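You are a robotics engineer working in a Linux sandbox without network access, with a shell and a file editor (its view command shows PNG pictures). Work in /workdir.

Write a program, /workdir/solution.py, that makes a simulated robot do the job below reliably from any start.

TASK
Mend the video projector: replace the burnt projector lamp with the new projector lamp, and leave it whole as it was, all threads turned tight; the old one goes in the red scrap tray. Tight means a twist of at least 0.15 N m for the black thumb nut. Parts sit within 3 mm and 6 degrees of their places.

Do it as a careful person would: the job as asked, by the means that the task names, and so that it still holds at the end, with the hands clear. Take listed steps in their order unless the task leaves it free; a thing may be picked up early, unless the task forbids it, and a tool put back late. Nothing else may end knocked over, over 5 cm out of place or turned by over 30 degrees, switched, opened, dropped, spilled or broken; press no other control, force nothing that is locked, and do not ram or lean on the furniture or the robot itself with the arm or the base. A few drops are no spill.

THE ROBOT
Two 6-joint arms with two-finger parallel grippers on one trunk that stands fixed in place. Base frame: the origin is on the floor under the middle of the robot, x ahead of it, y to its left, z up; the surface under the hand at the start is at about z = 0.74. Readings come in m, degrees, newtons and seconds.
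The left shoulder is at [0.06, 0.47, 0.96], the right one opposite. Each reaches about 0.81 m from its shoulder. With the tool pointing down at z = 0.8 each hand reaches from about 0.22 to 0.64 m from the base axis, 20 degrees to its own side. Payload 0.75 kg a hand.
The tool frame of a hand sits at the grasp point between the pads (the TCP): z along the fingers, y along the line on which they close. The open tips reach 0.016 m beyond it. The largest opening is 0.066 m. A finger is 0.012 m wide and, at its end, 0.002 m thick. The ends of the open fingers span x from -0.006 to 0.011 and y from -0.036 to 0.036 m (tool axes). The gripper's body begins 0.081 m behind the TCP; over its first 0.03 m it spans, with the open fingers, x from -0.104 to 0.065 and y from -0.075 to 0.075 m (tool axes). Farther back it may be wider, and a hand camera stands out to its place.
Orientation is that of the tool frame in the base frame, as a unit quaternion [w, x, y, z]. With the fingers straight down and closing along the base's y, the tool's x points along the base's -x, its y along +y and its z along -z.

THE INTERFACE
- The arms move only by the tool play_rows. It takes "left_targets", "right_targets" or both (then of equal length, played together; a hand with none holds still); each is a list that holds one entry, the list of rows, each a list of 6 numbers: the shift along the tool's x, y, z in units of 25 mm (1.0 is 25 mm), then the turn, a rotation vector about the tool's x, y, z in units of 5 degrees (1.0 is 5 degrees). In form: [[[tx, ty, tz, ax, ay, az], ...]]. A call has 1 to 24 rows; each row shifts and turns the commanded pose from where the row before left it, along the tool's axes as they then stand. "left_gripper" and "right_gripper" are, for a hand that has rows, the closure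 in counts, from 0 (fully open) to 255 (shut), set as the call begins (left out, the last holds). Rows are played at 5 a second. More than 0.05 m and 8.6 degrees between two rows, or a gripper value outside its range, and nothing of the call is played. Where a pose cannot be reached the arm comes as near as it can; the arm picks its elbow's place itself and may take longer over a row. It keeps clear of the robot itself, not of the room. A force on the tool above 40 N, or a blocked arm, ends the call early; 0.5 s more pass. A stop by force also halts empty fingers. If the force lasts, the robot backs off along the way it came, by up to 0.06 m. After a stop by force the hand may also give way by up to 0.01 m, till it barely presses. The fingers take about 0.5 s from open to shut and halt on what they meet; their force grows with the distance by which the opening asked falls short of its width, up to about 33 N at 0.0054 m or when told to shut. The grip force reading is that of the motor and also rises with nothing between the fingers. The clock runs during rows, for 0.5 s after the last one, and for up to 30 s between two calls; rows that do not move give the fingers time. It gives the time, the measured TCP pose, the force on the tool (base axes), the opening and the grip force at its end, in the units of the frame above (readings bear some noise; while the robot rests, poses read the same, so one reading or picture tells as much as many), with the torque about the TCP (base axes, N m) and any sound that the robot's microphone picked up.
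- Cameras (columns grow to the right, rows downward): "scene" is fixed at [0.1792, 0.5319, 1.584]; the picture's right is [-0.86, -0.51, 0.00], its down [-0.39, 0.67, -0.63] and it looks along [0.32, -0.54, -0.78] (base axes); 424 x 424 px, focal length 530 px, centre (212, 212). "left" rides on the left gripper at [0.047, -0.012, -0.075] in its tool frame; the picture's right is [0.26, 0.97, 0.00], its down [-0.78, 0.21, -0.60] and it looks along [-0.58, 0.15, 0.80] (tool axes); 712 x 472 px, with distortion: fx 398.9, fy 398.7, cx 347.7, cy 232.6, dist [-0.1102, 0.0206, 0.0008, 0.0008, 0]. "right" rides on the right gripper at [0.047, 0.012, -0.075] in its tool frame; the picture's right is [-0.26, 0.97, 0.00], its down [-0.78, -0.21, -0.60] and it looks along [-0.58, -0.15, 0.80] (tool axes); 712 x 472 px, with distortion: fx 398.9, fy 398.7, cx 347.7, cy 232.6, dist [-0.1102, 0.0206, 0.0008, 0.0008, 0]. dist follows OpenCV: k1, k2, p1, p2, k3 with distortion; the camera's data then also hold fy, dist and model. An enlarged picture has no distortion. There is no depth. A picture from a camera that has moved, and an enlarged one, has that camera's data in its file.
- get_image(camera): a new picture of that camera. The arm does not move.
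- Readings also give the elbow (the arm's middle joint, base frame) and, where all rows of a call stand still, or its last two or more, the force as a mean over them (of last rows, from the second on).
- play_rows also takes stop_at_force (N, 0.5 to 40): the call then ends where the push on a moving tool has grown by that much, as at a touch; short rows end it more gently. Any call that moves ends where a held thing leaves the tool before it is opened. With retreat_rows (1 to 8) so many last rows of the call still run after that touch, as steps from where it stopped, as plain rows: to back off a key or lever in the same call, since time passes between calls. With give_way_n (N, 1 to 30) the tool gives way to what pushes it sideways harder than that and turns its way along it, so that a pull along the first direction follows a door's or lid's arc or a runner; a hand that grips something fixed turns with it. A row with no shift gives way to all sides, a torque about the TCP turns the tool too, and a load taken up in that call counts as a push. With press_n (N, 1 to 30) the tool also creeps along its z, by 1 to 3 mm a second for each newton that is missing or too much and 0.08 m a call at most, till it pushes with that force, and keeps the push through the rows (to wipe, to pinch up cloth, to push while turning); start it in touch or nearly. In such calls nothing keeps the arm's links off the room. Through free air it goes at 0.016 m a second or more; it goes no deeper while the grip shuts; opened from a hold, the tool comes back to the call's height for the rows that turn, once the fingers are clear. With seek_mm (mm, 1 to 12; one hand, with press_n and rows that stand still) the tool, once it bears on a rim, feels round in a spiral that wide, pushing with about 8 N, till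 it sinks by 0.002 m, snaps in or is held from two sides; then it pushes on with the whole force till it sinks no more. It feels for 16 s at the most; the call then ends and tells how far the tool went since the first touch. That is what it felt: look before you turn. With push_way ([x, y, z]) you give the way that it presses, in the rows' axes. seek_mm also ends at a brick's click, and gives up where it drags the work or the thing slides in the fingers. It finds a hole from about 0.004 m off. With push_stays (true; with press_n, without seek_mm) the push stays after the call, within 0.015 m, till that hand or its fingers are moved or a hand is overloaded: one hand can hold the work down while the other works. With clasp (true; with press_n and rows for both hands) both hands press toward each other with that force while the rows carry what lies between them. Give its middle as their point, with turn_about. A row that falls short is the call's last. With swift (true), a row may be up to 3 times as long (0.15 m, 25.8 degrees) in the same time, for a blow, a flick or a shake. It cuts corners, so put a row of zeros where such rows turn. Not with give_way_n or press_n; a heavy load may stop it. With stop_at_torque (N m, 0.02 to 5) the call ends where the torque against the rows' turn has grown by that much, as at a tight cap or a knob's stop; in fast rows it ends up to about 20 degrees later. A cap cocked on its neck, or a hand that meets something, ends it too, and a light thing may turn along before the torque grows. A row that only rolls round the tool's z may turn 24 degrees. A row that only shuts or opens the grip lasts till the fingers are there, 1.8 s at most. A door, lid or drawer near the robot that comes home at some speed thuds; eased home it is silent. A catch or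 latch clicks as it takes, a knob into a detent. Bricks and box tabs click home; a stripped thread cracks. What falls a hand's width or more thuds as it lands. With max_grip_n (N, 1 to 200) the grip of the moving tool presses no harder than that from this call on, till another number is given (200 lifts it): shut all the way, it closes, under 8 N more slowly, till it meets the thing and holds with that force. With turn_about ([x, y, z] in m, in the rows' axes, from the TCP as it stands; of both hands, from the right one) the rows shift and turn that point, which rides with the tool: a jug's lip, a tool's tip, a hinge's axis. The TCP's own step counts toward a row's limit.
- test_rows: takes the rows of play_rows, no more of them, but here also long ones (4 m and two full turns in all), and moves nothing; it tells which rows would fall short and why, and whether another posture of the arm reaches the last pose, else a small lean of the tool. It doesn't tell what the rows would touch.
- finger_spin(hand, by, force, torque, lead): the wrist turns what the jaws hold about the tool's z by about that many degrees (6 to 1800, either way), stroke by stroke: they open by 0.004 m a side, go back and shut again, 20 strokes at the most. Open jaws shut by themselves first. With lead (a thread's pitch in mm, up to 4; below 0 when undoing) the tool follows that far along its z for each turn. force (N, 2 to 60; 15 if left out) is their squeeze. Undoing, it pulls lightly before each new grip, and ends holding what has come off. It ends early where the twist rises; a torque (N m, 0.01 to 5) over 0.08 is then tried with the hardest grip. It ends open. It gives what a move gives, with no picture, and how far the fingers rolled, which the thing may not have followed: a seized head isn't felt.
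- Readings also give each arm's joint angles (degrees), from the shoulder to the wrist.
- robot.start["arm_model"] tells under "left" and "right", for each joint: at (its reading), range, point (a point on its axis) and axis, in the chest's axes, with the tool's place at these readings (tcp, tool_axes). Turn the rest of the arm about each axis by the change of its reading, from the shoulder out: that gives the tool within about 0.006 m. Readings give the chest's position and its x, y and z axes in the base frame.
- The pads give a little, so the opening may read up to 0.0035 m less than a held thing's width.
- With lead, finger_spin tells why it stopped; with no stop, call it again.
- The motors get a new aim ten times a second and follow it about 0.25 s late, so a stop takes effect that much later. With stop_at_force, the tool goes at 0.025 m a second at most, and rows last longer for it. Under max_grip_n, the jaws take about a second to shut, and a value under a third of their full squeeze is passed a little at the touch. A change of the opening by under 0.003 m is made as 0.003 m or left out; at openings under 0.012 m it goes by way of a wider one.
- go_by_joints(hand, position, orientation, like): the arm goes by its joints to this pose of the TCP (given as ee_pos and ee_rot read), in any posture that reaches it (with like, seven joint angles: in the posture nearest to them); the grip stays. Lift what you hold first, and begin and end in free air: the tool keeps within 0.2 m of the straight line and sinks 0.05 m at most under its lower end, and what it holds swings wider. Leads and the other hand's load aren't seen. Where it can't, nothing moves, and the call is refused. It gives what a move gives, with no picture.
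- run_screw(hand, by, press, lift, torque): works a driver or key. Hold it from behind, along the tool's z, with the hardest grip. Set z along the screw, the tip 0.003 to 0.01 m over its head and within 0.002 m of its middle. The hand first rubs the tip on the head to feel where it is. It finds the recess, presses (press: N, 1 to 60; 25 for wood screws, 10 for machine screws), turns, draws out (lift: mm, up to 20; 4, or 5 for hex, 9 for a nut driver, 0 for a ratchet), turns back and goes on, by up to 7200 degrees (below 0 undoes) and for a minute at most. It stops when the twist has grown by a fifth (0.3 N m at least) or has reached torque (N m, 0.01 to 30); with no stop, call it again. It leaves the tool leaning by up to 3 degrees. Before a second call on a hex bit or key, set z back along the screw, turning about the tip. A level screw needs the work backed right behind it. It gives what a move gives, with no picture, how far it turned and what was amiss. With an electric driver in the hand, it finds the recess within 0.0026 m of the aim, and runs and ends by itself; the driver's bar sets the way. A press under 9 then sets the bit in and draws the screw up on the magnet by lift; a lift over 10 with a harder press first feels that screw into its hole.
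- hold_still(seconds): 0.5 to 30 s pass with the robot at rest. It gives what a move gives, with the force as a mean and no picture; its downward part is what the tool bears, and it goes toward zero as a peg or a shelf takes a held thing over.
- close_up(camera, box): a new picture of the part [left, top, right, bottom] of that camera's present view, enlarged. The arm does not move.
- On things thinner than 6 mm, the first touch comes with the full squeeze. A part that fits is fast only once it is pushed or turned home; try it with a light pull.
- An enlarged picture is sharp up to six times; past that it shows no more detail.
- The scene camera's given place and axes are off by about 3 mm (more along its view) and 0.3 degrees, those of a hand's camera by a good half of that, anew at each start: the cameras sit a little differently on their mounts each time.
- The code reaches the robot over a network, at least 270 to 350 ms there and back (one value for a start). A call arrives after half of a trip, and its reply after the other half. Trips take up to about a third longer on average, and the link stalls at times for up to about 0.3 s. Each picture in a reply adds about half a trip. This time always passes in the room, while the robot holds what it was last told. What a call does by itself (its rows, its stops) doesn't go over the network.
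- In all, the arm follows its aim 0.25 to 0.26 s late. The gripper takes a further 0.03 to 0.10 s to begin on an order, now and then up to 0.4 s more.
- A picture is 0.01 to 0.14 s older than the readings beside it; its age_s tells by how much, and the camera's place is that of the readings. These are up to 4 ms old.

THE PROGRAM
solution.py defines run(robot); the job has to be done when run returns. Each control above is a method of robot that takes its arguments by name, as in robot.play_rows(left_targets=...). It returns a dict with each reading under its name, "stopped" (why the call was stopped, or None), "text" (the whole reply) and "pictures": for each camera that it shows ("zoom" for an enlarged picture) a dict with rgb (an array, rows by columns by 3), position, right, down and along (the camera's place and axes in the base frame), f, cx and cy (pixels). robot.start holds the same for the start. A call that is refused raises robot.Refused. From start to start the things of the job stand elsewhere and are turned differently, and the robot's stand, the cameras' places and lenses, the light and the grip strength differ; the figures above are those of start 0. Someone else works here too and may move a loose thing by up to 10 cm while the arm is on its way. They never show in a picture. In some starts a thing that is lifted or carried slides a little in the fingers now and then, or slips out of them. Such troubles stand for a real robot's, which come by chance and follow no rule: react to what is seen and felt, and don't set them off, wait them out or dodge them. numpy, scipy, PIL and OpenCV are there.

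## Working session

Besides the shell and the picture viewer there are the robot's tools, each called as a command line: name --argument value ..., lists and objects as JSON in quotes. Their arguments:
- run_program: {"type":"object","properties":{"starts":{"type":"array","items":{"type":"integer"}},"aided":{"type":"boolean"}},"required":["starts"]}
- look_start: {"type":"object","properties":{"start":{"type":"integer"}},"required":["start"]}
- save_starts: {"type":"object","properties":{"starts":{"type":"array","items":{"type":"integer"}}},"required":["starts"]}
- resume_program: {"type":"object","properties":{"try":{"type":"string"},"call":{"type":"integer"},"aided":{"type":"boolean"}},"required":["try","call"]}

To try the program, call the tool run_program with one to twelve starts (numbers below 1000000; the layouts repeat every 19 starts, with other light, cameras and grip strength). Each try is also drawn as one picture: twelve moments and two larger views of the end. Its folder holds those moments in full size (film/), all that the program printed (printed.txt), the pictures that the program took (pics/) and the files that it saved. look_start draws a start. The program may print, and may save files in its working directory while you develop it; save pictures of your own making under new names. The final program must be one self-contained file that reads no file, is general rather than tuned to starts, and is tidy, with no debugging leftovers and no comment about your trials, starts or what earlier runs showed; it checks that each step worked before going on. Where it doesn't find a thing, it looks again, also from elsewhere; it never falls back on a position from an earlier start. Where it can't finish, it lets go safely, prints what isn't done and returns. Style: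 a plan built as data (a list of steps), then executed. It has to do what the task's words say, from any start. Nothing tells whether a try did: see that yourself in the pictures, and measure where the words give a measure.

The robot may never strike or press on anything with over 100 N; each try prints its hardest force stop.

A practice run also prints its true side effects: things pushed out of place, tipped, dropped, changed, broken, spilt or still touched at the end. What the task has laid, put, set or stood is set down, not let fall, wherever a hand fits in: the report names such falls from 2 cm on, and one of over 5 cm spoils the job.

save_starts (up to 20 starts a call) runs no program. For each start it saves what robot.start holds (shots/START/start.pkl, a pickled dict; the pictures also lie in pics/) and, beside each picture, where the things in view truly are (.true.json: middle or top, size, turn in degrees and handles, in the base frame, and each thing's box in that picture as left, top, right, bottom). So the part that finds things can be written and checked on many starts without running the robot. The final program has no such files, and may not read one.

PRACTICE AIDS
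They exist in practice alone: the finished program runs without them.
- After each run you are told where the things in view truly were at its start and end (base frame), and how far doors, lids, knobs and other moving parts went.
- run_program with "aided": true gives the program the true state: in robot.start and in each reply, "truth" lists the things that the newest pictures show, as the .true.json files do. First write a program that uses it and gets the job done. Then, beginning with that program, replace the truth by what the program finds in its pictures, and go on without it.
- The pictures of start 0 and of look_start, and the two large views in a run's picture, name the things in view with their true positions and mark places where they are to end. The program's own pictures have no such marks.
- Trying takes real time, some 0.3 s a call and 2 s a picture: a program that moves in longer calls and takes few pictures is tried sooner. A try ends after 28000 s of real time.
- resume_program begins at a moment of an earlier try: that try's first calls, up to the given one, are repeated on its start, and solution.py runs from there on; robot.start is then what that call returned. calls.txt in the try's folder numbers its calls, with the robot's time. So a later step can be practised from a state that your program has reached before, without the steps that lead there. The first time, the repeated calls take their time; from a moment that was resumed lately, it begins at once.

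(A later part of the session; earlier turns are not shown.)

```bash
cd /workdir && sed -n 1,290p src/f_job.py
```

```text
# ---------------------------------------------------------------- the job

class Job:
    def __init__(self, robot):
        self.robot, self.state = robot, dict(robot.start)
        self.arms = [Arm(self, "right"), Arm(self, "left")]
        self.things = make_things()
        self.projector, self.cover, self.tray = (self.things[name] for name in ("projector", "cover", "tray"))
        self.board, self.picture, self.blocked = None, None, []

    def call(self, name, **arguments):
        reply = getattr(self.robot, name)(**arguments)
        self.state.update(reply)
        return reply

    # ------------------------------------------------------------ seeing

    def shoot(self, camera):
        self.picture = self.call("get_image", camera=camera)["pictures"][camera]
        for arm in self.arms:
            if arm.side == camera and not arm.calibrated and arm.get("grip_width") > WIDEST - 3 * MM:
                arm.calibrate(self.picture)

    def view(self, arm, thing):
        """The last picture, with all that may hide a thing in it."""
        view = View(self.picture, arm.at() @ arm.mount)
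        view.solids = [(arm.at(), finger) for finger in fingers(arm.get("grip_width"))]
        for other in self.things.values():
            if other is not thing and other.local is not None:
                view.solids += [(other.at(), solid) for solid in other.shape.solids]
        return view

    def sight(self, arm, thing, roam=0.0):
        """Find a standing thing in the last picture. Its height and level tell the hand's error, the rest its place;
        the projector's place is the mark that both hands go by."""
        if thing.astray:
            return self.sight_stray(arm, thing, roam)
        hand, expected, view = arm.at(), thing.at(), self.view(arm, thing)
        pivot = pose(hand[:3, 3])
        way = 0.45 if arm.sighted is None else min(0.45, np.linalg.norm(gap(arm.sighted, hand) * LEVER ** 2))
        aside, height = 3 + 40 * way, 0.6 + 1.5 * way if arm.aligned else 5
        tilt = 0.02 if thing.round else 0.3 + way if arm.aligned else 5
        near = view.find(thing.shape, expected, pivot, (aside, aside, height, tilt, tilt, 1 + 20 * way), 16, 0)
        far = view.find(thing.shape, expected, pivot, (50, 50, 5, tilt, tilt, 30), 80, 180 if roam else 9, roam,
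                        lambda T: thing.grip is None or thing.base is not None or self.hang(thing, T) < 10)
        sure = 2.4 if len(thing.shape.red) else 3
        seen, share, count = best = far if merit(far) > max(sure, 1.15 * merit(near)) else near
        fix = pivot @ twist(np.r_[0, 0, 0, np.cross(seen[:3, 2], Z)]) @ inverse(pivot)
        too_low = expected[2, 3] - (fix @ seen)[2, 3]
        if share < 0.6 or count < 12 or abs(too_low) > 12 * MM or roam and merit(best) < sure:
            return False
        fix = up(too_low) @ fix
        if self.projector in (thing, thing.base) and np.linalg.norm(gap(expected, fix @ seen) * LEVER ** 1.5) < 35 * MM:
            fix, arm.aligned = expected @ inverse(seen), True
        arm.believe(fix @ hand)
        arm.sighted = None if roam else arm.at()
        seen = pose((fix @ seen)[:3, 3]) @ turn("z", yaw_of(fix @ seen))
        if thing.base is None:
            thing.local = seen
        else:
            thing.base.local = seen @ inverse(thing.local)
        return True

    def sight_stray(self, arm, thing, roam):
        """Find in the last picture a thing that may lie at any height and slant."""
        last, view, spread = thing.at(), self.view(arm, thing), (50, 50, 15, 15, 15, 30)
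        fits = [view.find(thing.shape, last, None, spread, 24, 0),
                view.find(thing.shape.marks, self.projector.at() @ thing.perch, None, (5, 5, 3, 2, 2, 5), 24, 0)]
        for height in np.arange(BOARD, CASE_TOP + 50 * MM, 19.5 * MM):
            T = pose((*last[:2, 3], height)) @ turn("z", yaw_of(last))
            fits.append(view.find(thing.shape, T, None, spread, 80, 180, roam or 0.01, lambda T: self.hang(thing, T) < 10))
        scores = [(fit[1] > 0.6) * merit(fit) - 0.005 * self.hang(thing, fit[0]) ** 2 for fit in fits]
        if max(scores) > 2.6:
            thing.local = fits[np.argmax(scores)][0]
        return max(scores) > 2.6

    def sight_load(self, arm, first=False):
        """Find in the last picture how the held thing sits in the fingers, or later whether it has slid."""
        thing, view = arm.load, self.view(arm, arm.load)
        shape, pivot = thing.shape if first else thing.shape.marks, arm.at() @ up(10 * MM)
        stayed = view.fit(shape, thing.at(), thing.at(), pivot, (0.01,) * 6)
        slid = view.find(shape, thing.at(), pivot, (4, 0.3, 4, 0.7, 0.3 if thing.round else 3, 1), 44, 0)
        if slid[1] > 0.6 and slid[2] > 15 and (first or merit(slid) > 1.15 * merit(stayed)):
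            thing.put(arm, slid[0])

    def offset(self, arm, thing):
        """How a thing in the projector stands off its place in the last picture; None if it isn't there."""
        T, spread = thing.at(), (0.5, 0.5, 4, 0.1, 0.1, 1) if thing.round else (2, 2, 3, 1, 1, 3)
        seen, share, count = self.view(arm, thing).find(thing.shape.marks, T, T, spread, 24, 0)
        return untwist(inverse(T) @ seen) if share > 0.6 and count > 15 else None

    def landmark(self, thing):
        """What to look at for a thing's place."""
        if self.projector not in (thing, thing.base):
            return thing
        return self.cover if self.cover.base is self.projector else self.projector

    def look(self, arm, thing):
        """Take a picture of a thing; gives how far it is from where the hand took it to be, or None if it isn't seen."""
        before = inverse(arm.at()) @ thing.at()
        self.shoot(arm.side)
        if not self.sight(arm, self.landmark(thing)):
            return None
        return np.linalg.norm(gap(before, inverse(arm.at()) @ thing.at()) * LEVER ** 2)

    def lookout(self, arm, thing, back=0.08, swing=0):
        """A pose high up, short of a thing and to one side, from which a hand sees the thing and all round it."""
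        outward = pose(arm.points[0] * [1, 1, 0]) @ arm.outward(thing.at()) @ turn("z", swing)
        return outward @ pose((np.clip(arm.distance(thing.at()) - back, 0.24, 0.48), 0, 1.0)) @ DOWN

    def search(self, arm, thing):
        """Look for a thing from several places; a loose one that isn't found may have fallen."""
        for back, swing in ((0.08, 0), (0.1, 18), (0.1, -18), (0.18, 0), (0.0, 0)):
            self.travel(arm, self.lookout(arm, thing, back, swing))
            self.shoot(arm.side)
            if self.sight(arm, thing, roam=0.13):
                return
        if thing.base is None and thing.grip is not None:
            thing.mislay()
        raise Trouble(f"the {thing.name} is not to be seen")

    def hang(self, thing, T):
        """How many mm a thing at some pose would hang in the air; endless where it would be inside something."""
        if self.over_seat(thing, T):
            return 0
        if T[2, 3] < BOARD - 22 * MM or self.crowding(thing, [T[:3, 3] + Z * 8 * MM]) > 0:
            return np.inf
        sole = thing.sole(T)
        return max(min((sole[:, 2].min() - BOARD) / MM, -self.crowding(thing, sole)), 0)

    def over_seat(self, thing, T):
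        x, y, z = gap(self.projector.at() @ thing.seat, T)[:3]
        return np.hypot(x, y) < 20 * MM and z > -10 * MM

    # ------------------------------------------------------------ planning

    def facing(self, arm, thing, T):
        """A round thing's pose turned away from the shoulder; any other as it is."""
        return pose(T[:3, 3]) @ arm.outward(T) if thing.round else T

    def crowding(self, thing, points):
        """How far some points go into the other things that stand about, in mm; negative where they keep clear."""
        return max(other.depth(points) for other in self.things.values()
                   if other is not thing and other.local is not None and other.base not in self.arms)

    def cramped(self, arm, thing, grip, place):
        """By how many mm the hand lacks room at a thing outside its seat; negative where there is some to spare."""
        if self.over_seat(thing, place):
            return -SPARE
        return self.crowding(thing, apply(self.facing(arm, thing, place) @ grip, underside(passing(thing.span(grip))))) + 7

    def reaches(self, arm, thing, grip, place, ease=0):
        """Whether an arm can hold a thing at a place and above it."""
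        T = self.facing(arm, thing, place) @ grip
        stages = ((max(HOVER, thing.entry + 10 * MM), 2), (max(CLEAR_HEIGHT - place[2, 3], 0), 20), (0, 0.1))
        return all(arm.strain(up(lift) @ T) <= slack + ease for lift, slack in stages)

    def carries_to(self, arm, place):
        return self.reaches(arm, arm.load, inverse(arm.load.local), place, 12)

    def choose_grip(self, thing, places, most=MOST_LEAN, squeeze=0):
        """The hand and the grip, leaning as little as may be, that serve at all the places; None if there is none."""
        options = []
        for arm, flip, lean in product(self.arms, range(0, 360, 45 if thing.round else 90), range(-most, most + 1, 3)):
            distance = max(arm.distance(place) for place in places)
            grip = up(abs(lean) * 0.08 * MM) @ thing.grip @ turn("z", flip) @ up(10 * MM) @ turn("y", lean) @ up(-10 * MM)
            if distance < 0.72 and thing.span(grip) < WIDEST - 20 * MM:
                lack = max(self.cramped(arm, thing, grip, place) for place in places)
                roll = max(abs(arm.roll_for(self.facing(arm, thing, place) @ grip)) for place in places)
                if lack <= squeeze and roll < WRIST_LIMIT:
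                    risk = 1.5 * max(lack + SPARE, 0) + 4 * max(lack, 0) + 18 * (flip % 180 > 0)
                    options.append((abs(lean) + roll / 25 + 20 * distance + risk, arm, grip))
        for _, arm, grip in sorted(options, key=lambda option: option[0]):
            if all(self.reaches(arm, thing, grip, place) for place in places):
                return arm, grip
        return None

    def any_grip(self, thing):
        return self.choose_grip(thing, [thing.at()], squeeze=15)

    def free_spot(self, arm, usable=lambda T: True):
        """The usable place on the board for a hand's load that is clear of all things and nearest to its liking."""
        thing = arm.load
        x0, x1, y0, y1, _ = thing.boxes[0]
        spots = [(x, y) for x in range(-180, -59, 15) for y in range(-180, 301, 15)
                 if x + x0 > -215 and y + y0 > -260 and y + y1 < 360]

        def dislike(spot):
            across = spot[1] + y1 - 70 if arm.side == "right" else -40 - spot[1] - y0
            return np.abs(np.subtract(spot, thing.spots[arm.side])) @ (3, 1) + 4 * max(across, 0)

        for spot in sorted(spots, key=dislike):
            T = self.board @ at_mm(*spot)
            if (self.crowding(thing, thing.sole(T)) < -14 and self.cramped(arm, thing, inverse(thing.local), T) <= 0
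                    and all(np.linalg.norm(gap(T, other)[:2]) > 0.05 for other in self.blocked)
                    and self.carries_to(arm, T) and usable(T)):
                return T
        raise Trouble(f"there is no room to lay the {thing.name} down")

    # ------------------------------------------------------------ moving

    def travel(self, arm, T):
        """Go to T over the top of all things, with the other arm out of the way."""
        for other in self.arms:
            if other is not arm and np.linalg.norm(other.goal()[:3, 3] - other.home[:3, 3]) > 0.04:
                self.go_over(other, other.home)
        self.go_over(arm, T)

    def go_over(self, arm, T):
        if np.linalg.norm(gap(arm.goal(), T)[[0, 1, 5]] * LEVER[[0, 1, 5]] ** 2) > 0.025:
            clear = max([CLEAR_HEIGHT] + [thing.top() + 20 * MM for thing in self.things.values() if thing.astray])
            safe = clear + (arm.at()[2, 3] - arm.load.at()[2, 3] if arm.load else FINGERTIP)
            arm.lift_to(safe - 3 * MM)
            if T[2, 3] < safe:
                arm.move(up(safe - T[2, 3]) @ T)
        arm.move(T, 0.025)
        self.check_load(arm)

    def gone(self, arm):
        return arm.load and arm.get("grip_width") < arm.load.width - 5 * MM

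    def check_load(self, arm):
        if self.gone(arm):
            raise Trouble(f"the {arm.load.name} has left the fingers")

    def hover(self, arm, landmark, target):
        """Go to a pose, given as a function, that depends on a landmark, and look until the two agree."""
        for _ in range(5):
            self.travel(arm, target())
            self.shoot(arm.side)
            if not self.sight(arm, landmark):
                self.search(arm, landmark)
            elif np.linalg.norm(gap(arm.goal(), target()) * LEVER) < 12 * MM:
                return
        raise Trouble(f"the {landmark.name} can't be made out from above")

    def approach(self, thing, choose):
        """Bring an open hand over a thing, wherever it has got to; gives the hand and its grip."""
        for _ in range(6):
            choice = choose()
            if choice is None:
                raise Trouble(f"the {thing.name} is out of reach")
            arm, grip = choice
            thing.width = thing.span(grip)
            self.travel(arm, up(HOVER) @ self.facing(arm, thing, thing.at()) @ grip)
            change = self.look(arm, thing)
            if change is None:
                self.search(arm, self.landmark(thing))
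            elif change < 10 * MM:
                return arm, grip
        raise Trouble(f"the {thing.name} can't be made out from above")

    def look_again(self, arm, thing):
        """Make sure, from just above it, that a thing has stayed where it was."""
        change = self.look(arm, thing)
        if change is None or change > 8 * MM:
            raise Trouble(f"the {thing.name} isn't where it was")

    def straddle(self, arm, thing, T):
        """Lower the fingers on either side of a thing."""
        arm.settle(up(LOW) @ T, 3 * MM, Z * 10 * MM)
        if arm.sink(T, Z * 10 * MM) > 3.5 * MM:
            raise Trouble(f"the fingers don't get down at the {thing.name}")

    def rise(self, arm):
        arm.lift_to(arm.at()[2, 3] + HOVER - 3 * MM)
        arm.fingers(0, 2)

    def pick(self, thing, choose):
        arm, grip = self.approach(thing, choose)
        arm.move(up(LOW + 3 * MM) @ self.facing(arm, thing, thing.at()) @ grip, 0.008, thing.closure)
        self.look_again(arm, thing)
        T = self.facing(arm, thing, thing.at())
        self.straddle(arm, thing, T @ grip)
        arm.fingers(255, 6, max_grip_n=HARDEST)
        if not -5 * MM < arm.get("grip_width") - thing.width < 3 * MM:
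            thing.mislay()
            raise Trouble(f"the fingers have missed the {thing.name}")
        lift = 10 * MM + thing.entry * self.over_seat(thing, T)
        off = untwist(inverse(arm.at()) @ T @ grip) * [1, 0, 1, 0, 1, 0]
        arm.load = thing
        thing.put(arm, arm.at() @ twist(off) @ inverse(grip))
        arm.lift_to(arm.at()[2, 3] + lift)
        self.check_load(arm)
        self.shoot(arm.side)
        self.sight_load(arm, first=True)

    def holding(self, arm, T):
```

```bash
cd /workdir && sed -n 291,530p src/f_job.py; cat src/g_run.py; echo ------; cat src/y_try.py; echo ------; cat src/z_dev.py; cat stats.py; cat tmp/fp.py; cat tmp/s2.py
```

```text
        """The hand's pose that brings its load to T."""
        return self.facing(arm, arm.load, T) @ inverse(arm.load.local)

    def let_go(self, arm, base, T):
        """Open the hand, lift it and look at what it has left."""
        thing, arm.load = arm.load, None
        arm.fingers(thing.closure)
        thing.put(base, T)
        self.rise(arm)
        if self.look(arm, thing) is None:
            self.search(arm, self.landmark(thing))

    def set_down(self, arm, T, rim=0.0):
        """Set the load down on a level surface, over a rim of some height."""
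        thing = arm.load
        self.travel(arm, up(rim + 25 * MM) @ self.holding(arm, T))
        self.shoot(arm.side)
        self.sight_load(arm)
        arm.settle(up(rim + 20 * MM) @ self.holding(arm, T), 4 * MM)
        height = arm.sink(self.holding(arm, T), beyond=10 * MM)
        self.check_load(arm)
        if height > 9 * MM:
            self.blocked.append(T)
            raise Trouble(f"something is under the {thing.name}")
        self.let_go(arm, None, T)

    def insert(self, arm):
        """Lower the load into its place in the projector, trying again round about where it catches."""
        thing, landmark = arm.load, self.landmark(self.projector)
        poise = max(thing.entry + 9 * MM, 40 * MM - thing.perch[2, 3])

        def target(height):
            return up(height) @ self.holding(arm, self.projector.at() @ thing.perch)

        self.hover(arm, landmark, lambda: target(CLEAR_HEIGHT - CASE_TOP - thing.perch[2, 3]))
        self.sight_load(arm)
        for attempt in range(12):
            arm.settle(target(poise), 2.5 * MM)
            self.check_load(arm)
            self.shoot(arm.side)
            self.sight_load(arm)
            self.sight(arm, landmark)
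            shift = pose(turn("z", 137.5 * attempt)[:3, 0] * 0.7 * MM * np.sqrt(max(attempt - 1, 0)))
            point = apply(thing.local, Z * (STUD_TOP * MM - thing.entry) * (thing is self.cover))
            arm.settle(shift @ target(thing.entry + 7 * MM), 0.7 * MM, point)
            height = arm.sink(shift @ target(0), point, thing.entry, 4 * MM)
            self.check_load(arm)
            if height < (1.5 if thing.round else 4) * MM:
                return self.let_go(arm, self.projector, self.projector.at() @ thing.perch)
            arm.lift_to(target(poise - 4 * MM)[2, 3])
        raise Trouble(f"the {thing.name} doesn't go into its place")

    def bring(self, thing, goal):
        """Take a thing in a grip that serves at its goal too, by way of the board if one hand can't well do both."""
        best = self.choose_grip(thing, [goal])
        most = max(12, round(tilt_of(best[1])) + 3) if best else MOST_LEAN
        for _ in range(3):
            if thing.base not in self.arms:
                self.pick(thing, lambda: self.choose_grip(thing, [thing.at(), goal], most) or self.any_grip(thing))
            arm = thing.base
            if self.carries_to(arm, goal):
                return arm
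            self.set_down(arm, self.free_spot(arm, lambda T: self.choose_grip(thing, [T, goal], most)))
        raise Trouble(f"no hand gets the {thing.name} to its place")

    # ------------------------------------------------------------ threads

    def take_nut(self, arm, nut, grip, wound, force):
        """Grip a nut on its stud, with the wrist wound up to an angle; gives the nut's rise."""
        def target():
            T = self.facing(arm, nut, nut.at()) @ grip
            return T @ turn("z", np.degrees(untwist(inverse(T) @ arm.goal())[5]))

        arm.move(up(LOW + 2 * MM) @ target(), 0.008, nut.closure)
        arm.lift_to(target()[2, 3] + LOW / 2)
        arm.roll(wound)
        self.look_again(arm, nut)
        off = self.offset(arm, nut)
        if off is not None:
            nut.local = up(off[2]) @ nut.local
        elif nut.local[2, 3] > nut.perch[2, 3] - 0.5 * MM:
            nut.mislay()
            raise Trouble(f"the {nut.name} has come off its stud")
        self.straddle(arm, nut, target())
        arm.fingers(255, 3, max_grip_n=force)
        return nut.local[2, 3] - nut.seat[2, 3]

    def stroke(self, arm, nut, end):
        """Turn a gripped nut to an angle of the wrist; gives the rise that this makes, none if the fingers slip off."""
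        start = arm.wrist()
        arm.roll(end)
        more = (start - arm.wrist()) / 360 * PITCH * (arm.get("grip_width") > nut.width - 4.5 * MM)
        nut.local = up(np.clip(nut.local[2, 3] - nut.seat[2, 3] + more, 0, THREAD)) @ nut.seat
        return more

    # ------------------------------------------------------------ steps

    def survey(self):
        right, left = self.arms
        for arm in self.arms:
            arm.move(arm.home, closure=0)
        self.shoot("scene")
        guess = pose((0.46, -0.03, CASE_TOP))
        whole = Shape([PROJECTOR.edges, COVER.edges], solids=COVER.solids)
        view = View(self.picture, camera_of(self.picture))
        T, share, _ = view.find(whole, guess, guess, (100, 100, 1, 0.3, 0.3, 30), 40, 36, 0.2)
        self.projector.put(None, pose((*T[:2, 3], CASE_TOP)) @ turn("z", yaw_of(T)) if share > 0.45 else guess)
        for name in ("old lamp", "bar", "cover", "right nut", "left nut"):
            self.things[name].base, self.things[name].local = self.projector, self.things[name].seat
        if share <= 0.45:
            self.search(right, self.cover)
        self.board = up(BOARD - CASE_TOP) @ self.projector.at()
        for arm, thing, side in ((left, self.things["new lamp"], 280), (right, self.tray, -190)):
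            self.search(arm, self.cover)
            thing.put(None, self.board @ at_mm(30, side))
            self.search(arm, thing)

    def undo(self, nut):
        if nut.base is not self.projector:
            return
        arm, grip = self.approach(nut, lambda: self.any_grip(nut))
        undone = nut.local[2, 3] - nut.seat[2, 3]
        for _ in range(14):
            rise = self.take_nut(arm, nut, grip, WRIST_LIMIT, HARDEST)
            if rise < THREAD - 1.5 * MM:
                undone = min(undone, rise + 0.7 * MM)
            undone += self.stroke(arm, nut, -WRIST_LIMIT)
            arm.fingers(nut.closure, 2)
            if undone > THREAD + 0.9 * MM:
                return self.rise(arm)
        raise Trouble(f"the {nut.name} doesn't come loose")

    def lay_aside(self, thing):
        if thing.base not in self.arms:
            self.pick(thing, lambda: self.any_grip(thing))
        self.set_down(thing.base, self.free_spot(thing.base))

    def scrap(self, thing):
        def goal():
            square = (yaw_of(self.tray.at()) - yaw_of(self.board) + 45) % 90 - 45
            return pose(self.tray.at()[:3, 3] + Z * 4 * MM, (self.board @ turn("z", square))[:3, :3])

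        arm = self.bring(thing, goal())
        self.hover(arm, self.tray, lambda: up(CLEAR_HEIGHT - BOARD) @ self.holding(arm, goal()))
        self.set_down(arm, goal(), rim=24 * MM)
        if not self.sight(arm, self.tray):
            self.search(arm, self.tray)
        if np.abs(apply(inverse(self.tray.at()), thing.at()[:3, 3])[:2]).max() > 30 * MM:
            raise Trouble(f"the {thing.name} isn't in the tray")

    def fit(self, thing):
        arm = self.bring(thing, self.projector.at() @ thing.perch)
        self.insert(arm)
        if thing is self.cover:
            self.sight(arm, self.projector)
        off = self.offset(arm, thing)
        if off is None or np.abs(off[:3]).max() > 3 * MM:
            thing.mislay()
            raise Trouble(f"the {thing.name} doesn't sit right")

    def tighten(self, nut):
        """Screw a nut down, at last by short strokes, till it has twice withstood well over the tight twist.
        The grip is light enough to slip before the thread comes to harm."""
        if nut.base is not self.projector:
            self.fit(nut)
        arm, grip = self.approach(nut, lambda: self.any_grip(nut))
        twists, withstood = [], []
        for _ in range(16):
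            down = self.take_nut(arm, nut, grip, -WRIST_LIMIT, SLIPPING) < 1.6 * MM
            for end in np.linspace(-WRIST_LIMIT, WRIST_LIMIT, 19 if down else 2)[1:]:
                if len(withstood) == 2 or not self.stroke(arm, nut, end):
                    break
                twists.append(arm.twist())
                beyond_friction = twists[-1] - min(np.median(twists), 0.8 * TIGHT)
                if down and beyond_friction > 1.2 * TIGHT:
                    withstood.append(beyond_friction)
            arm.fingers(nut.closure, 2)
            if len(withstood) == 2:
                print(f"The {nut.name} is tight, with a twist of {max(withstood):.2f} N m.")
                return self.rise(arm)
        raise Trouble(f"the {nut.name} doesn't get tight")

    def withdraw(self):
        for arm in self.arms:
            self.go_over(arm, arm.home)

    # ------------------------------------------------------------ mishaps

    def back_off(self):
        """Note what has left the fingers, and free the empty hands."""
        for arm in self.arms:
            if self.gone(arm):
                arm.load.mislay()
                arm.load = None
            if not arm.load and arm.get("grip_width") < WIDEST - 3 * MM:
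                arm.fingers(closure(passing(arm.get("grip_width"))))
                self.rise(arm)

    def attempt(self, action, *arguments, tries=6):
        """Do something, and again after a mishap; tells whether it got done."""
        for count in range(tries):
            try:
                if count:
                    self.back_off()
                action(*arguments)
                return True
            except (Trouble, self.robot.Refused) as trouble:
                print(f"Trouble: {trouble}.")
        return False

    def give_up(self):
        self.attempt(self.back_off, tries=1)
        for arm in self.arms:
            if arm.load:
                self.attempt(self.lay_aside, arm.load, tries=2)
        self.attempt(self.withdraw, tries=2)


PLAN = [
    ("survey",),
    ("undo", "right nut"), ("lay_aside", "right nut"),
    ("undo", "left nut"), ("lay_aside", "left nut"),
    ("lay_aside", "cover"),
    ("lay_aside", "bar"),
    ("scrap", "old lamp"),
    ("fit", "new lamp"),
    ("fit", "bar"),
    ("fit", "cover"),
    ("fit", "right nut"), ("tighten", "right nut"),
    ("fit", "left nut"), ("tighten", "left nut"),
    ("withdraw",),
]


def run(robot):
    job = Job(robot)
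    for number, (action, *names) in enumerate(PLAN):
        if not job.attempt(getattr(job, action), *(job.things[name] for name in names)):
            job.give_up()
            print("Not done:", "; ".join(" ".join(step).replace("_", " ") for step in PLAN[number:]))
            return
    print("The lamp is replaced and the projector is whole again.")
------

# ---- practice only: drop the load on purpose once a step
import random
PLAN[:] = [p for p in PLAN if p[0] != "tighten"]
SL = dict(rng=None, step=None, z0=None, h=None)
_attempt = Job.attempt
def attempt(s, action, *a, **k):
    if SL["rng"] is None: SL["rng"] = random.Random(repr(s.robot.start["left_ee_pos"])); CAP[0] += 900
    if not k: SL.update(h=SL["rng"].uniform(0.025, 0.08), z0=None, far=SL["rng"].random() < FAR)
    else: SL["h"] = None
    return _attempt(s, action, *a, **k)
Job.attempt = attempt
_move = Arm.move
def move(s, T, step=0.03, closure=None):
    if s.load and SL["h"]:
        now = s.at()
        if SL["z0"] is None: SL["z0"] = now[2, 3]
        flat = np.linalg.norm(T[:2, 3] - now[:2, 3]) > 0.02
        if flat or (T[2, 3] > SL["z0"] + SL["h"] and not SL["far"]):
            if not flat: _move(s, up(SL["z0"] + SL["h"] - T[2, 3]) @ T, step)
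            elif SL["far"]: _move(s, nudged(now, gap(now, T) * SL["rng"].random() * [1, 1, 1, 0, 0, 0]), step)
            SL["h"] = None
            log("INJECT", s.load.name, f"{(s.at()[2, 3] - SL['z0']) * 1e3:.0f}", "far" * SL["far"], (inverse(s.bot.projector.at()) @ s.load.at())[:3, 3] * 1e3)
            s.fingers(globals()["closure"](s.load.width + 5 * MM), 1); s.fingers(255, 3)
            s.bot.state[f"{s.side}_grip_width"] = 0.0
            raise Trouble("dropped on purpose")
    return _move(s, T, step, closure)
Arm.move = move
wrap(Job, "sight_stray", after=lambda s, b, r, arm, t, roam: r and log("   stray", d6(untwist(inverse(s.projector.at()) @ t.at())), f"tilt {tilt_of(t.at()):.0f}"))
FAR = 0.0
------


# ================================================================ development harness
import pickle, base64, traceback, time
np.set_printoptions(precision=1, suppress=True, linewidth=200, floatmode="fixed")
JOB = [None]
def log(*a):
    with open("log.txt", "a") as f: print(f"{JOB[0].state['time_s']:6.1f}", *a, file=f)
def d6(x): return f"{x[:3]*1e3}{np.degrees(x[3:])}"
def wrap(cls, name, before=None, after=None):
    f = getattr(cls, name)
    def g(s, *a, **k):
        b = before(s, *a, **k) if before else None
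        r = f(s, *a, **k)
        if after: after(s, b, r, *a, **k)
        return r
    setattr(cls, name, g)
FITS = []; N = [0, 0]
wrap(View, "find", after=lambda s, b, r, shape, *a, **k: FITS.append((s, shape, r)))
def mark(tag):
    v, shape, r = max(FITS, key=lambda f: merit(f[2])); im = JOB[0].canvas
    for u in v.edges(shape, r[0])[1]: cv2.circle(im, (int(u[0]*16), int(u[1]*16)), 14, (0, 255, 0), -1, cv2.LINE_AA, 4)
    cv2.imwrite(f"v{N[0]:03d}.jpg", im, [cv2.IMWRITE_JPEG_QUALITY, 88])
    t = " ".join(f"{f[2][1]:.2f}/{f[2][2]}" for f in FITS); FITS.clear(); return f"v{N[0]:03d} {tag} {t}"
def shot(s, b, r, camera):
    pic = dict(s.picture); pic["rgb"] = cv2.imencode(".png", pic["rgb"])[1]
    pickle.dump(dict(pic=pic, camera=camera, snap=snap(s), state={k: v for k, v in s.state.items() if k not in ("pictures", "arm_model")}), open(f"v{N[0]:03d}.pkl", "wb"))
wrap(Job, "shoot", after=shot)
def fresh(s, b, r, name, **k):
    if name == "get_image": N[0] += 1; s.canvas = r["pictures"][k["camera"]]["rgb"][:, :, ::-1].copy(); FITS.clear()
wrap(Job, "call", after=fresh)
wrap(Job, "sight", lambda s, arm, t, roam=0: (arm.error.copy(), t.at()), lambda s, b, r, arm, t, roam=0: log(mark(f"sight {arm.side[0]} {t.name}"), "OK" if r else "FAIL", "err", d6(arm.error), "moved", gap(b[1], t.at())[:2]*1e3, f"{np.degrees(gap(b[1], t.at())[5]):.1f}"))
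wrap(Job, "sight_load", lambda s, arm, **k: arm.load.local, lambda s, b, r, arm, **k: log(mark(f"load {arm.load.name}"), "change", d6(gap(b, arm.load.local))))
wrap(Job, "offset", after=lambda s, b, r, arm, t: log(mark(f"stands {t.name}"), None if r is None else d6(r)))
def called(s, b, r, name, **k):
    N[1] += 1
    extra = [l for l in r["text"].split("\n") if "sound" in l.lower() or "short" in l.lower() or "heard" in l.lower()]
    if r.get("stopped") or extra or name == "finger_spin": log("  !!", name, r.get("stopped"), extra, r["text"][:300] if name == "finger_spin" else "")
wrap(Job, "call", after=called)
def traced(s, b, r, aims, closure=None, **k):
    import sys
    f, names = sys._getframe(2), []
    while f and len(names) < 3:
        if f.f_code.co_name not in ("g", "follow"): names.append(f.f_code.co_name)
        f = f.f_back
    with open("trace.txt", "a") as o: print(f"{s.bot.state['time_s']:6.1f} {s.side[0]} {'<'.join(names)[:24]:24s} n{len(aims):2d} z{s.at()[2,3]*1e3:6.1f} off", d6(gap(s.goal(), s.at())), "aim-q", " ".join(f"{v:5.2f}" for v in np.degrees(s.q + s.lead + FRICTION * s.sense - s.joints())), "F", np.round(s.get("force")).astype(int), f"w{s.get('grip_width')*1e3:.1f} M{s.twist():.2f}", file=o)
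    with open("trace.pkl", "ab") as o: pickle.dump(dict(t=s.bot.state["time_s"], side=s.side, who=names, n=len(aims), q=s.q, aim=s.q + s.lead + FRICTION * s.sense, at=s.joints(), F=s.get("force"), M=s.get("moment"), stop=r), o)
wrap(Arm, "send", after=traced)
wrap(Arm, "calibrate", lambda s, p: s.mount, lambda s, b, r, p: print("mount", s.side, s.calibrated, d6(gap(b, s.mount))) if not s.calibrated else None)
def pt(s, T, point=np.zeros(3)):
    e = gap(T, s.at()); e[:3] = apply(s.at(), point) - apply(T, point); return d6(e)
wrap(Arm, "settle", lambda s, *a, **k: N[1], lambda s, b, r, T, within, point=np.zeros(3): (N[1] > b) and log("  settle", r, N[1]-b, pt(s, T, point)))
wrap(Arm, "sink", lambda s, *a, **k: N[1], lambda s, b, r, T, point=np.zeros(3), *a, **k: log("  sink", N[1]-b, pt(s, T, point), "F", s.get("force")))
wrap(Job, "stroke", lambda s, arm, *a, **k: arm.at(), lambda s, b, r, arm, nut, *a, **k: log("  stroke", f"{r*1e3:.2f} rise {(nut.local[2,3]-nut.seat[2,3])*1e3:.1f}", gap(b, arm.at())[:3]*1e3, "w", arm.get("grip_width"), f"M {arm.twist():.2f}"))
wrap(Job, "choose_grip", after=lambda s, b, r, t, *a, **k: log("  grip", t.name, r and (r[0].side, round(tilt_of(r[1])), round(yaw_of(r[1])))))
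wrap(Job, "free_spot", after=lambda s, b, r, t, *a: log("  spot", t.load.name, (inverse(s.board) @ r)[:2, 3]*1e3))
def snap(job):
    ref = lambda o: None if o is None else getattr(o, "side", None) or o.name
    return dict(t=job.state["time_s"], n=N[0], board=job.board,
        arms={a.side: {k: (ref(v) if k == "load" else v) for k, v in a.__dict__.items() if k != "bot"} for a in job.arms},
        things={n: (ref(t.base), t.local, t.width) for n, t in job.things.items()}, astray=[n for n, t in job.things.items() if t.astray])
def restore(robot, d):
    job = Job.__new__(Job); job.robot = robot; job.state = dict(robot.start); job.things = make_things(); job.arms = []
    job.projector, job.cover, job.tray = (job.things[n] for n in ("projector", "cover", "tray")); job.board = d["board"]; job.blocked = []; N[0] = d["n"]
    for side, v in d["arms"].items():
        a = Arm.__new__(Arm); a.__dict__.update(v); a.bot = job; a.load = job.things.get(v["load"]); job.arms.append(a)
    names = {**job.things, **{a.side: a for a in job.arms}, None: None}
    for n, (b, T, w) in d["things"].items(): job.things[n].base, job.things[n].local, job.things[n].width = names[b], T, w
    return job
class Cap(Exception): pass
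def capped(s, b, r, name, **k):
    if s.state["time_s"] > CAP[0]: raise Cap()
wrap(Job, "call", after=capped); CAP = [0]
_print = print
def print(*a, **k):
    _print(*a, **k)
    if not k and JOB[0]: log("PRINT", *a)
def run(robot):
    CAP[0] = 1750 if not BLOB else robot.start["time_s"] + SPAN
    job = JOB[0] = restore(robot, pickle.loads(base64.b64decode(BLOB))) if BLOB else Job(robot)
    try:
        for i, (action, *names) in list(enumerate(PLAN))[FIRST:LAST]:
            log("=====", i, action, names); pickle.dump(snap(job), open(f"ck{i}.pkl", "wb"))
            if not job.attempt(getattr(job, action), *(job.things[n] for n in names)):
                job.give_up(); print("Not done", i, action, names); return
    except Cap:
        return print("CAP")
    pickle.dump(snap(job), open(f"ck{LAST}.pkl", "wb")); log("DONE")
SPAN = 900
import glob,sys,re
for r in sorted(glob.glob(f'runs/{sys.argv[1]}_start*')):
    L=open(r+'/log.txt').read().split('\n'); steps=[]; 
    for l in L:
        if '=====' in l: steps.append([l])
        elif steps and l: steps[-1].append(l)
    out=[]
    for s in steps:
        i=int(s[0].split()[2]); t=float(s[-1].split()[0])-float(s[0].split()[0])
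        n=sum('  sink' in l for l in s); f=sum('FAIL' in l for l in s); u=sum('settle False' in l for l in s)
        out.append(f"{i}:{t:.0f}/{n}"+('F%d'%f if f else '')+('u%d'%u if u else ''))
    print(r.split('start')[1],' '.join(out))
import sys; sys.path.insert(0,'/workdir')
from dv4 import *
import re,random,time
random.seed(int(sys.argv[1])); t0=time.time()
F=[]; f0=View.find
def f(s,*a):
    o=f0(s,*a); F.append(o); return o
View.find=f
runs=sorted(glob.glob('runs/021_start*'))
while time.time()-t0<420:
    r=random.choice(runs); vs=sorted(glob.glob(r+'/v*.pkl'))[3:]; v=int(random.choice(vs)[-7:-4])
    if random.random()<0.4: v=random.choice((2,3,4))
    j,arm=mk(r,v)
    if arm is None or arm.load or arm.get('grip_width')<0.06 or j.board is None: continue
    name=random.choice(['right nut','right nut','bar','new lamp','old lamp','cover','tray']); t=j.things[name]
    trues=[o.at() for o in j.things.values() if o.local is not None and (o.shape is t.shape or 'lamp' in name and 'lamp' in o.name)]
    cam=arm.at()@arm.mount; level=random.choice([BOARD,BOARD,CASE_TOP]) if name!='tray' else BOARD
    p=cam[:3,3]+cam[:3,2]*(level-cam[2,3])/cam[2,2]
    t.put(None,pose(p)); F.clear(); ok=j.sight(arm,t,roam=0.13)
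    for k,o in zip(('near','far'),F):
        d=min([np.linalg.norm(T[:2,3]-o[0][:2,3]) for T in trues]+[9])
        if o[1]>0.5 and o[2]>=12: print(r[-3:],v,name,level,k,f"{o[1]:.2f}/{o[2]} d={d*1e3:.0f} dz={(o[0][2,3]-level)*1e3:.0f}", 'ACCEPT' if ok and k=='far' else '', o[0][:2,3],flush=True)
    print('.',flush=True)
import sys; sys.path.insert(0,'/workdir')
from dv4 import *
import time,re,random
random.seed(int(sys.argv[1])); t0=time.time(); C=[]
for r in sorted(glob.glob('runs/023_start*')):
    L=open(r+'/log.txt').read().split('\n'); step=None; first=False
    for l in L:
        m=re.search(r"===== (\d+) (\w+) \['(.*)'\]",l)
        if m: step=m.groups(); first=True
        m=re.search(r'v(\d+) sight . (.*?) [\d.]+/.* OK',l)
        if m and step and step[1] in('lay_aside','scrap','fit') and first: C.append((r,int(m.group(1)),step[2],'pick')); first=False
        m=re.search(r'v(\d+) stands (.*?) [\d.]+/',l)
        if m and step and step[1]=='fit': C.append((r,int(m.group(1)),step[2],'seat'))
random.shuffle(C); res=[]
for r,v,name,kind in C:
    if time.time()-t0>float(sys.argv[2]): break
    j,arm=mk(r,v); t=j.things[name]
    if arm.load or name in('bar','cover') or name=='new lamp' and kind=='pick': continue
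    j.sight(arm,j.landmark(t)); true=t.at(); seated=t.base is not None
    t.put(None,up(0.04)@true); t.mislay()
    F=[]; f0=View.find
    def f(s,*a):
        o=f0(s,*a); F.append(o); return o
    View.find=f; ok=j.sight(arm,t); View.find=f0
    d=gap(true,t.at())*[1e3,1e3,1e3,57,57,57]; b=max(F,key=merit)
    if t.shape.period<360: d[5]=(d[5]+90)%180-90 if t.shape.period else 0
    res.append(f"{name:10s} {'seated' if seated else 'board ':6s} {r[-3:]} {v:3d} {ok} {np.round(d,1)} {b[1]:.2f}/{b[2]} m{merit(b):.1f}")
print('\n'.join(sorted(res)))
```

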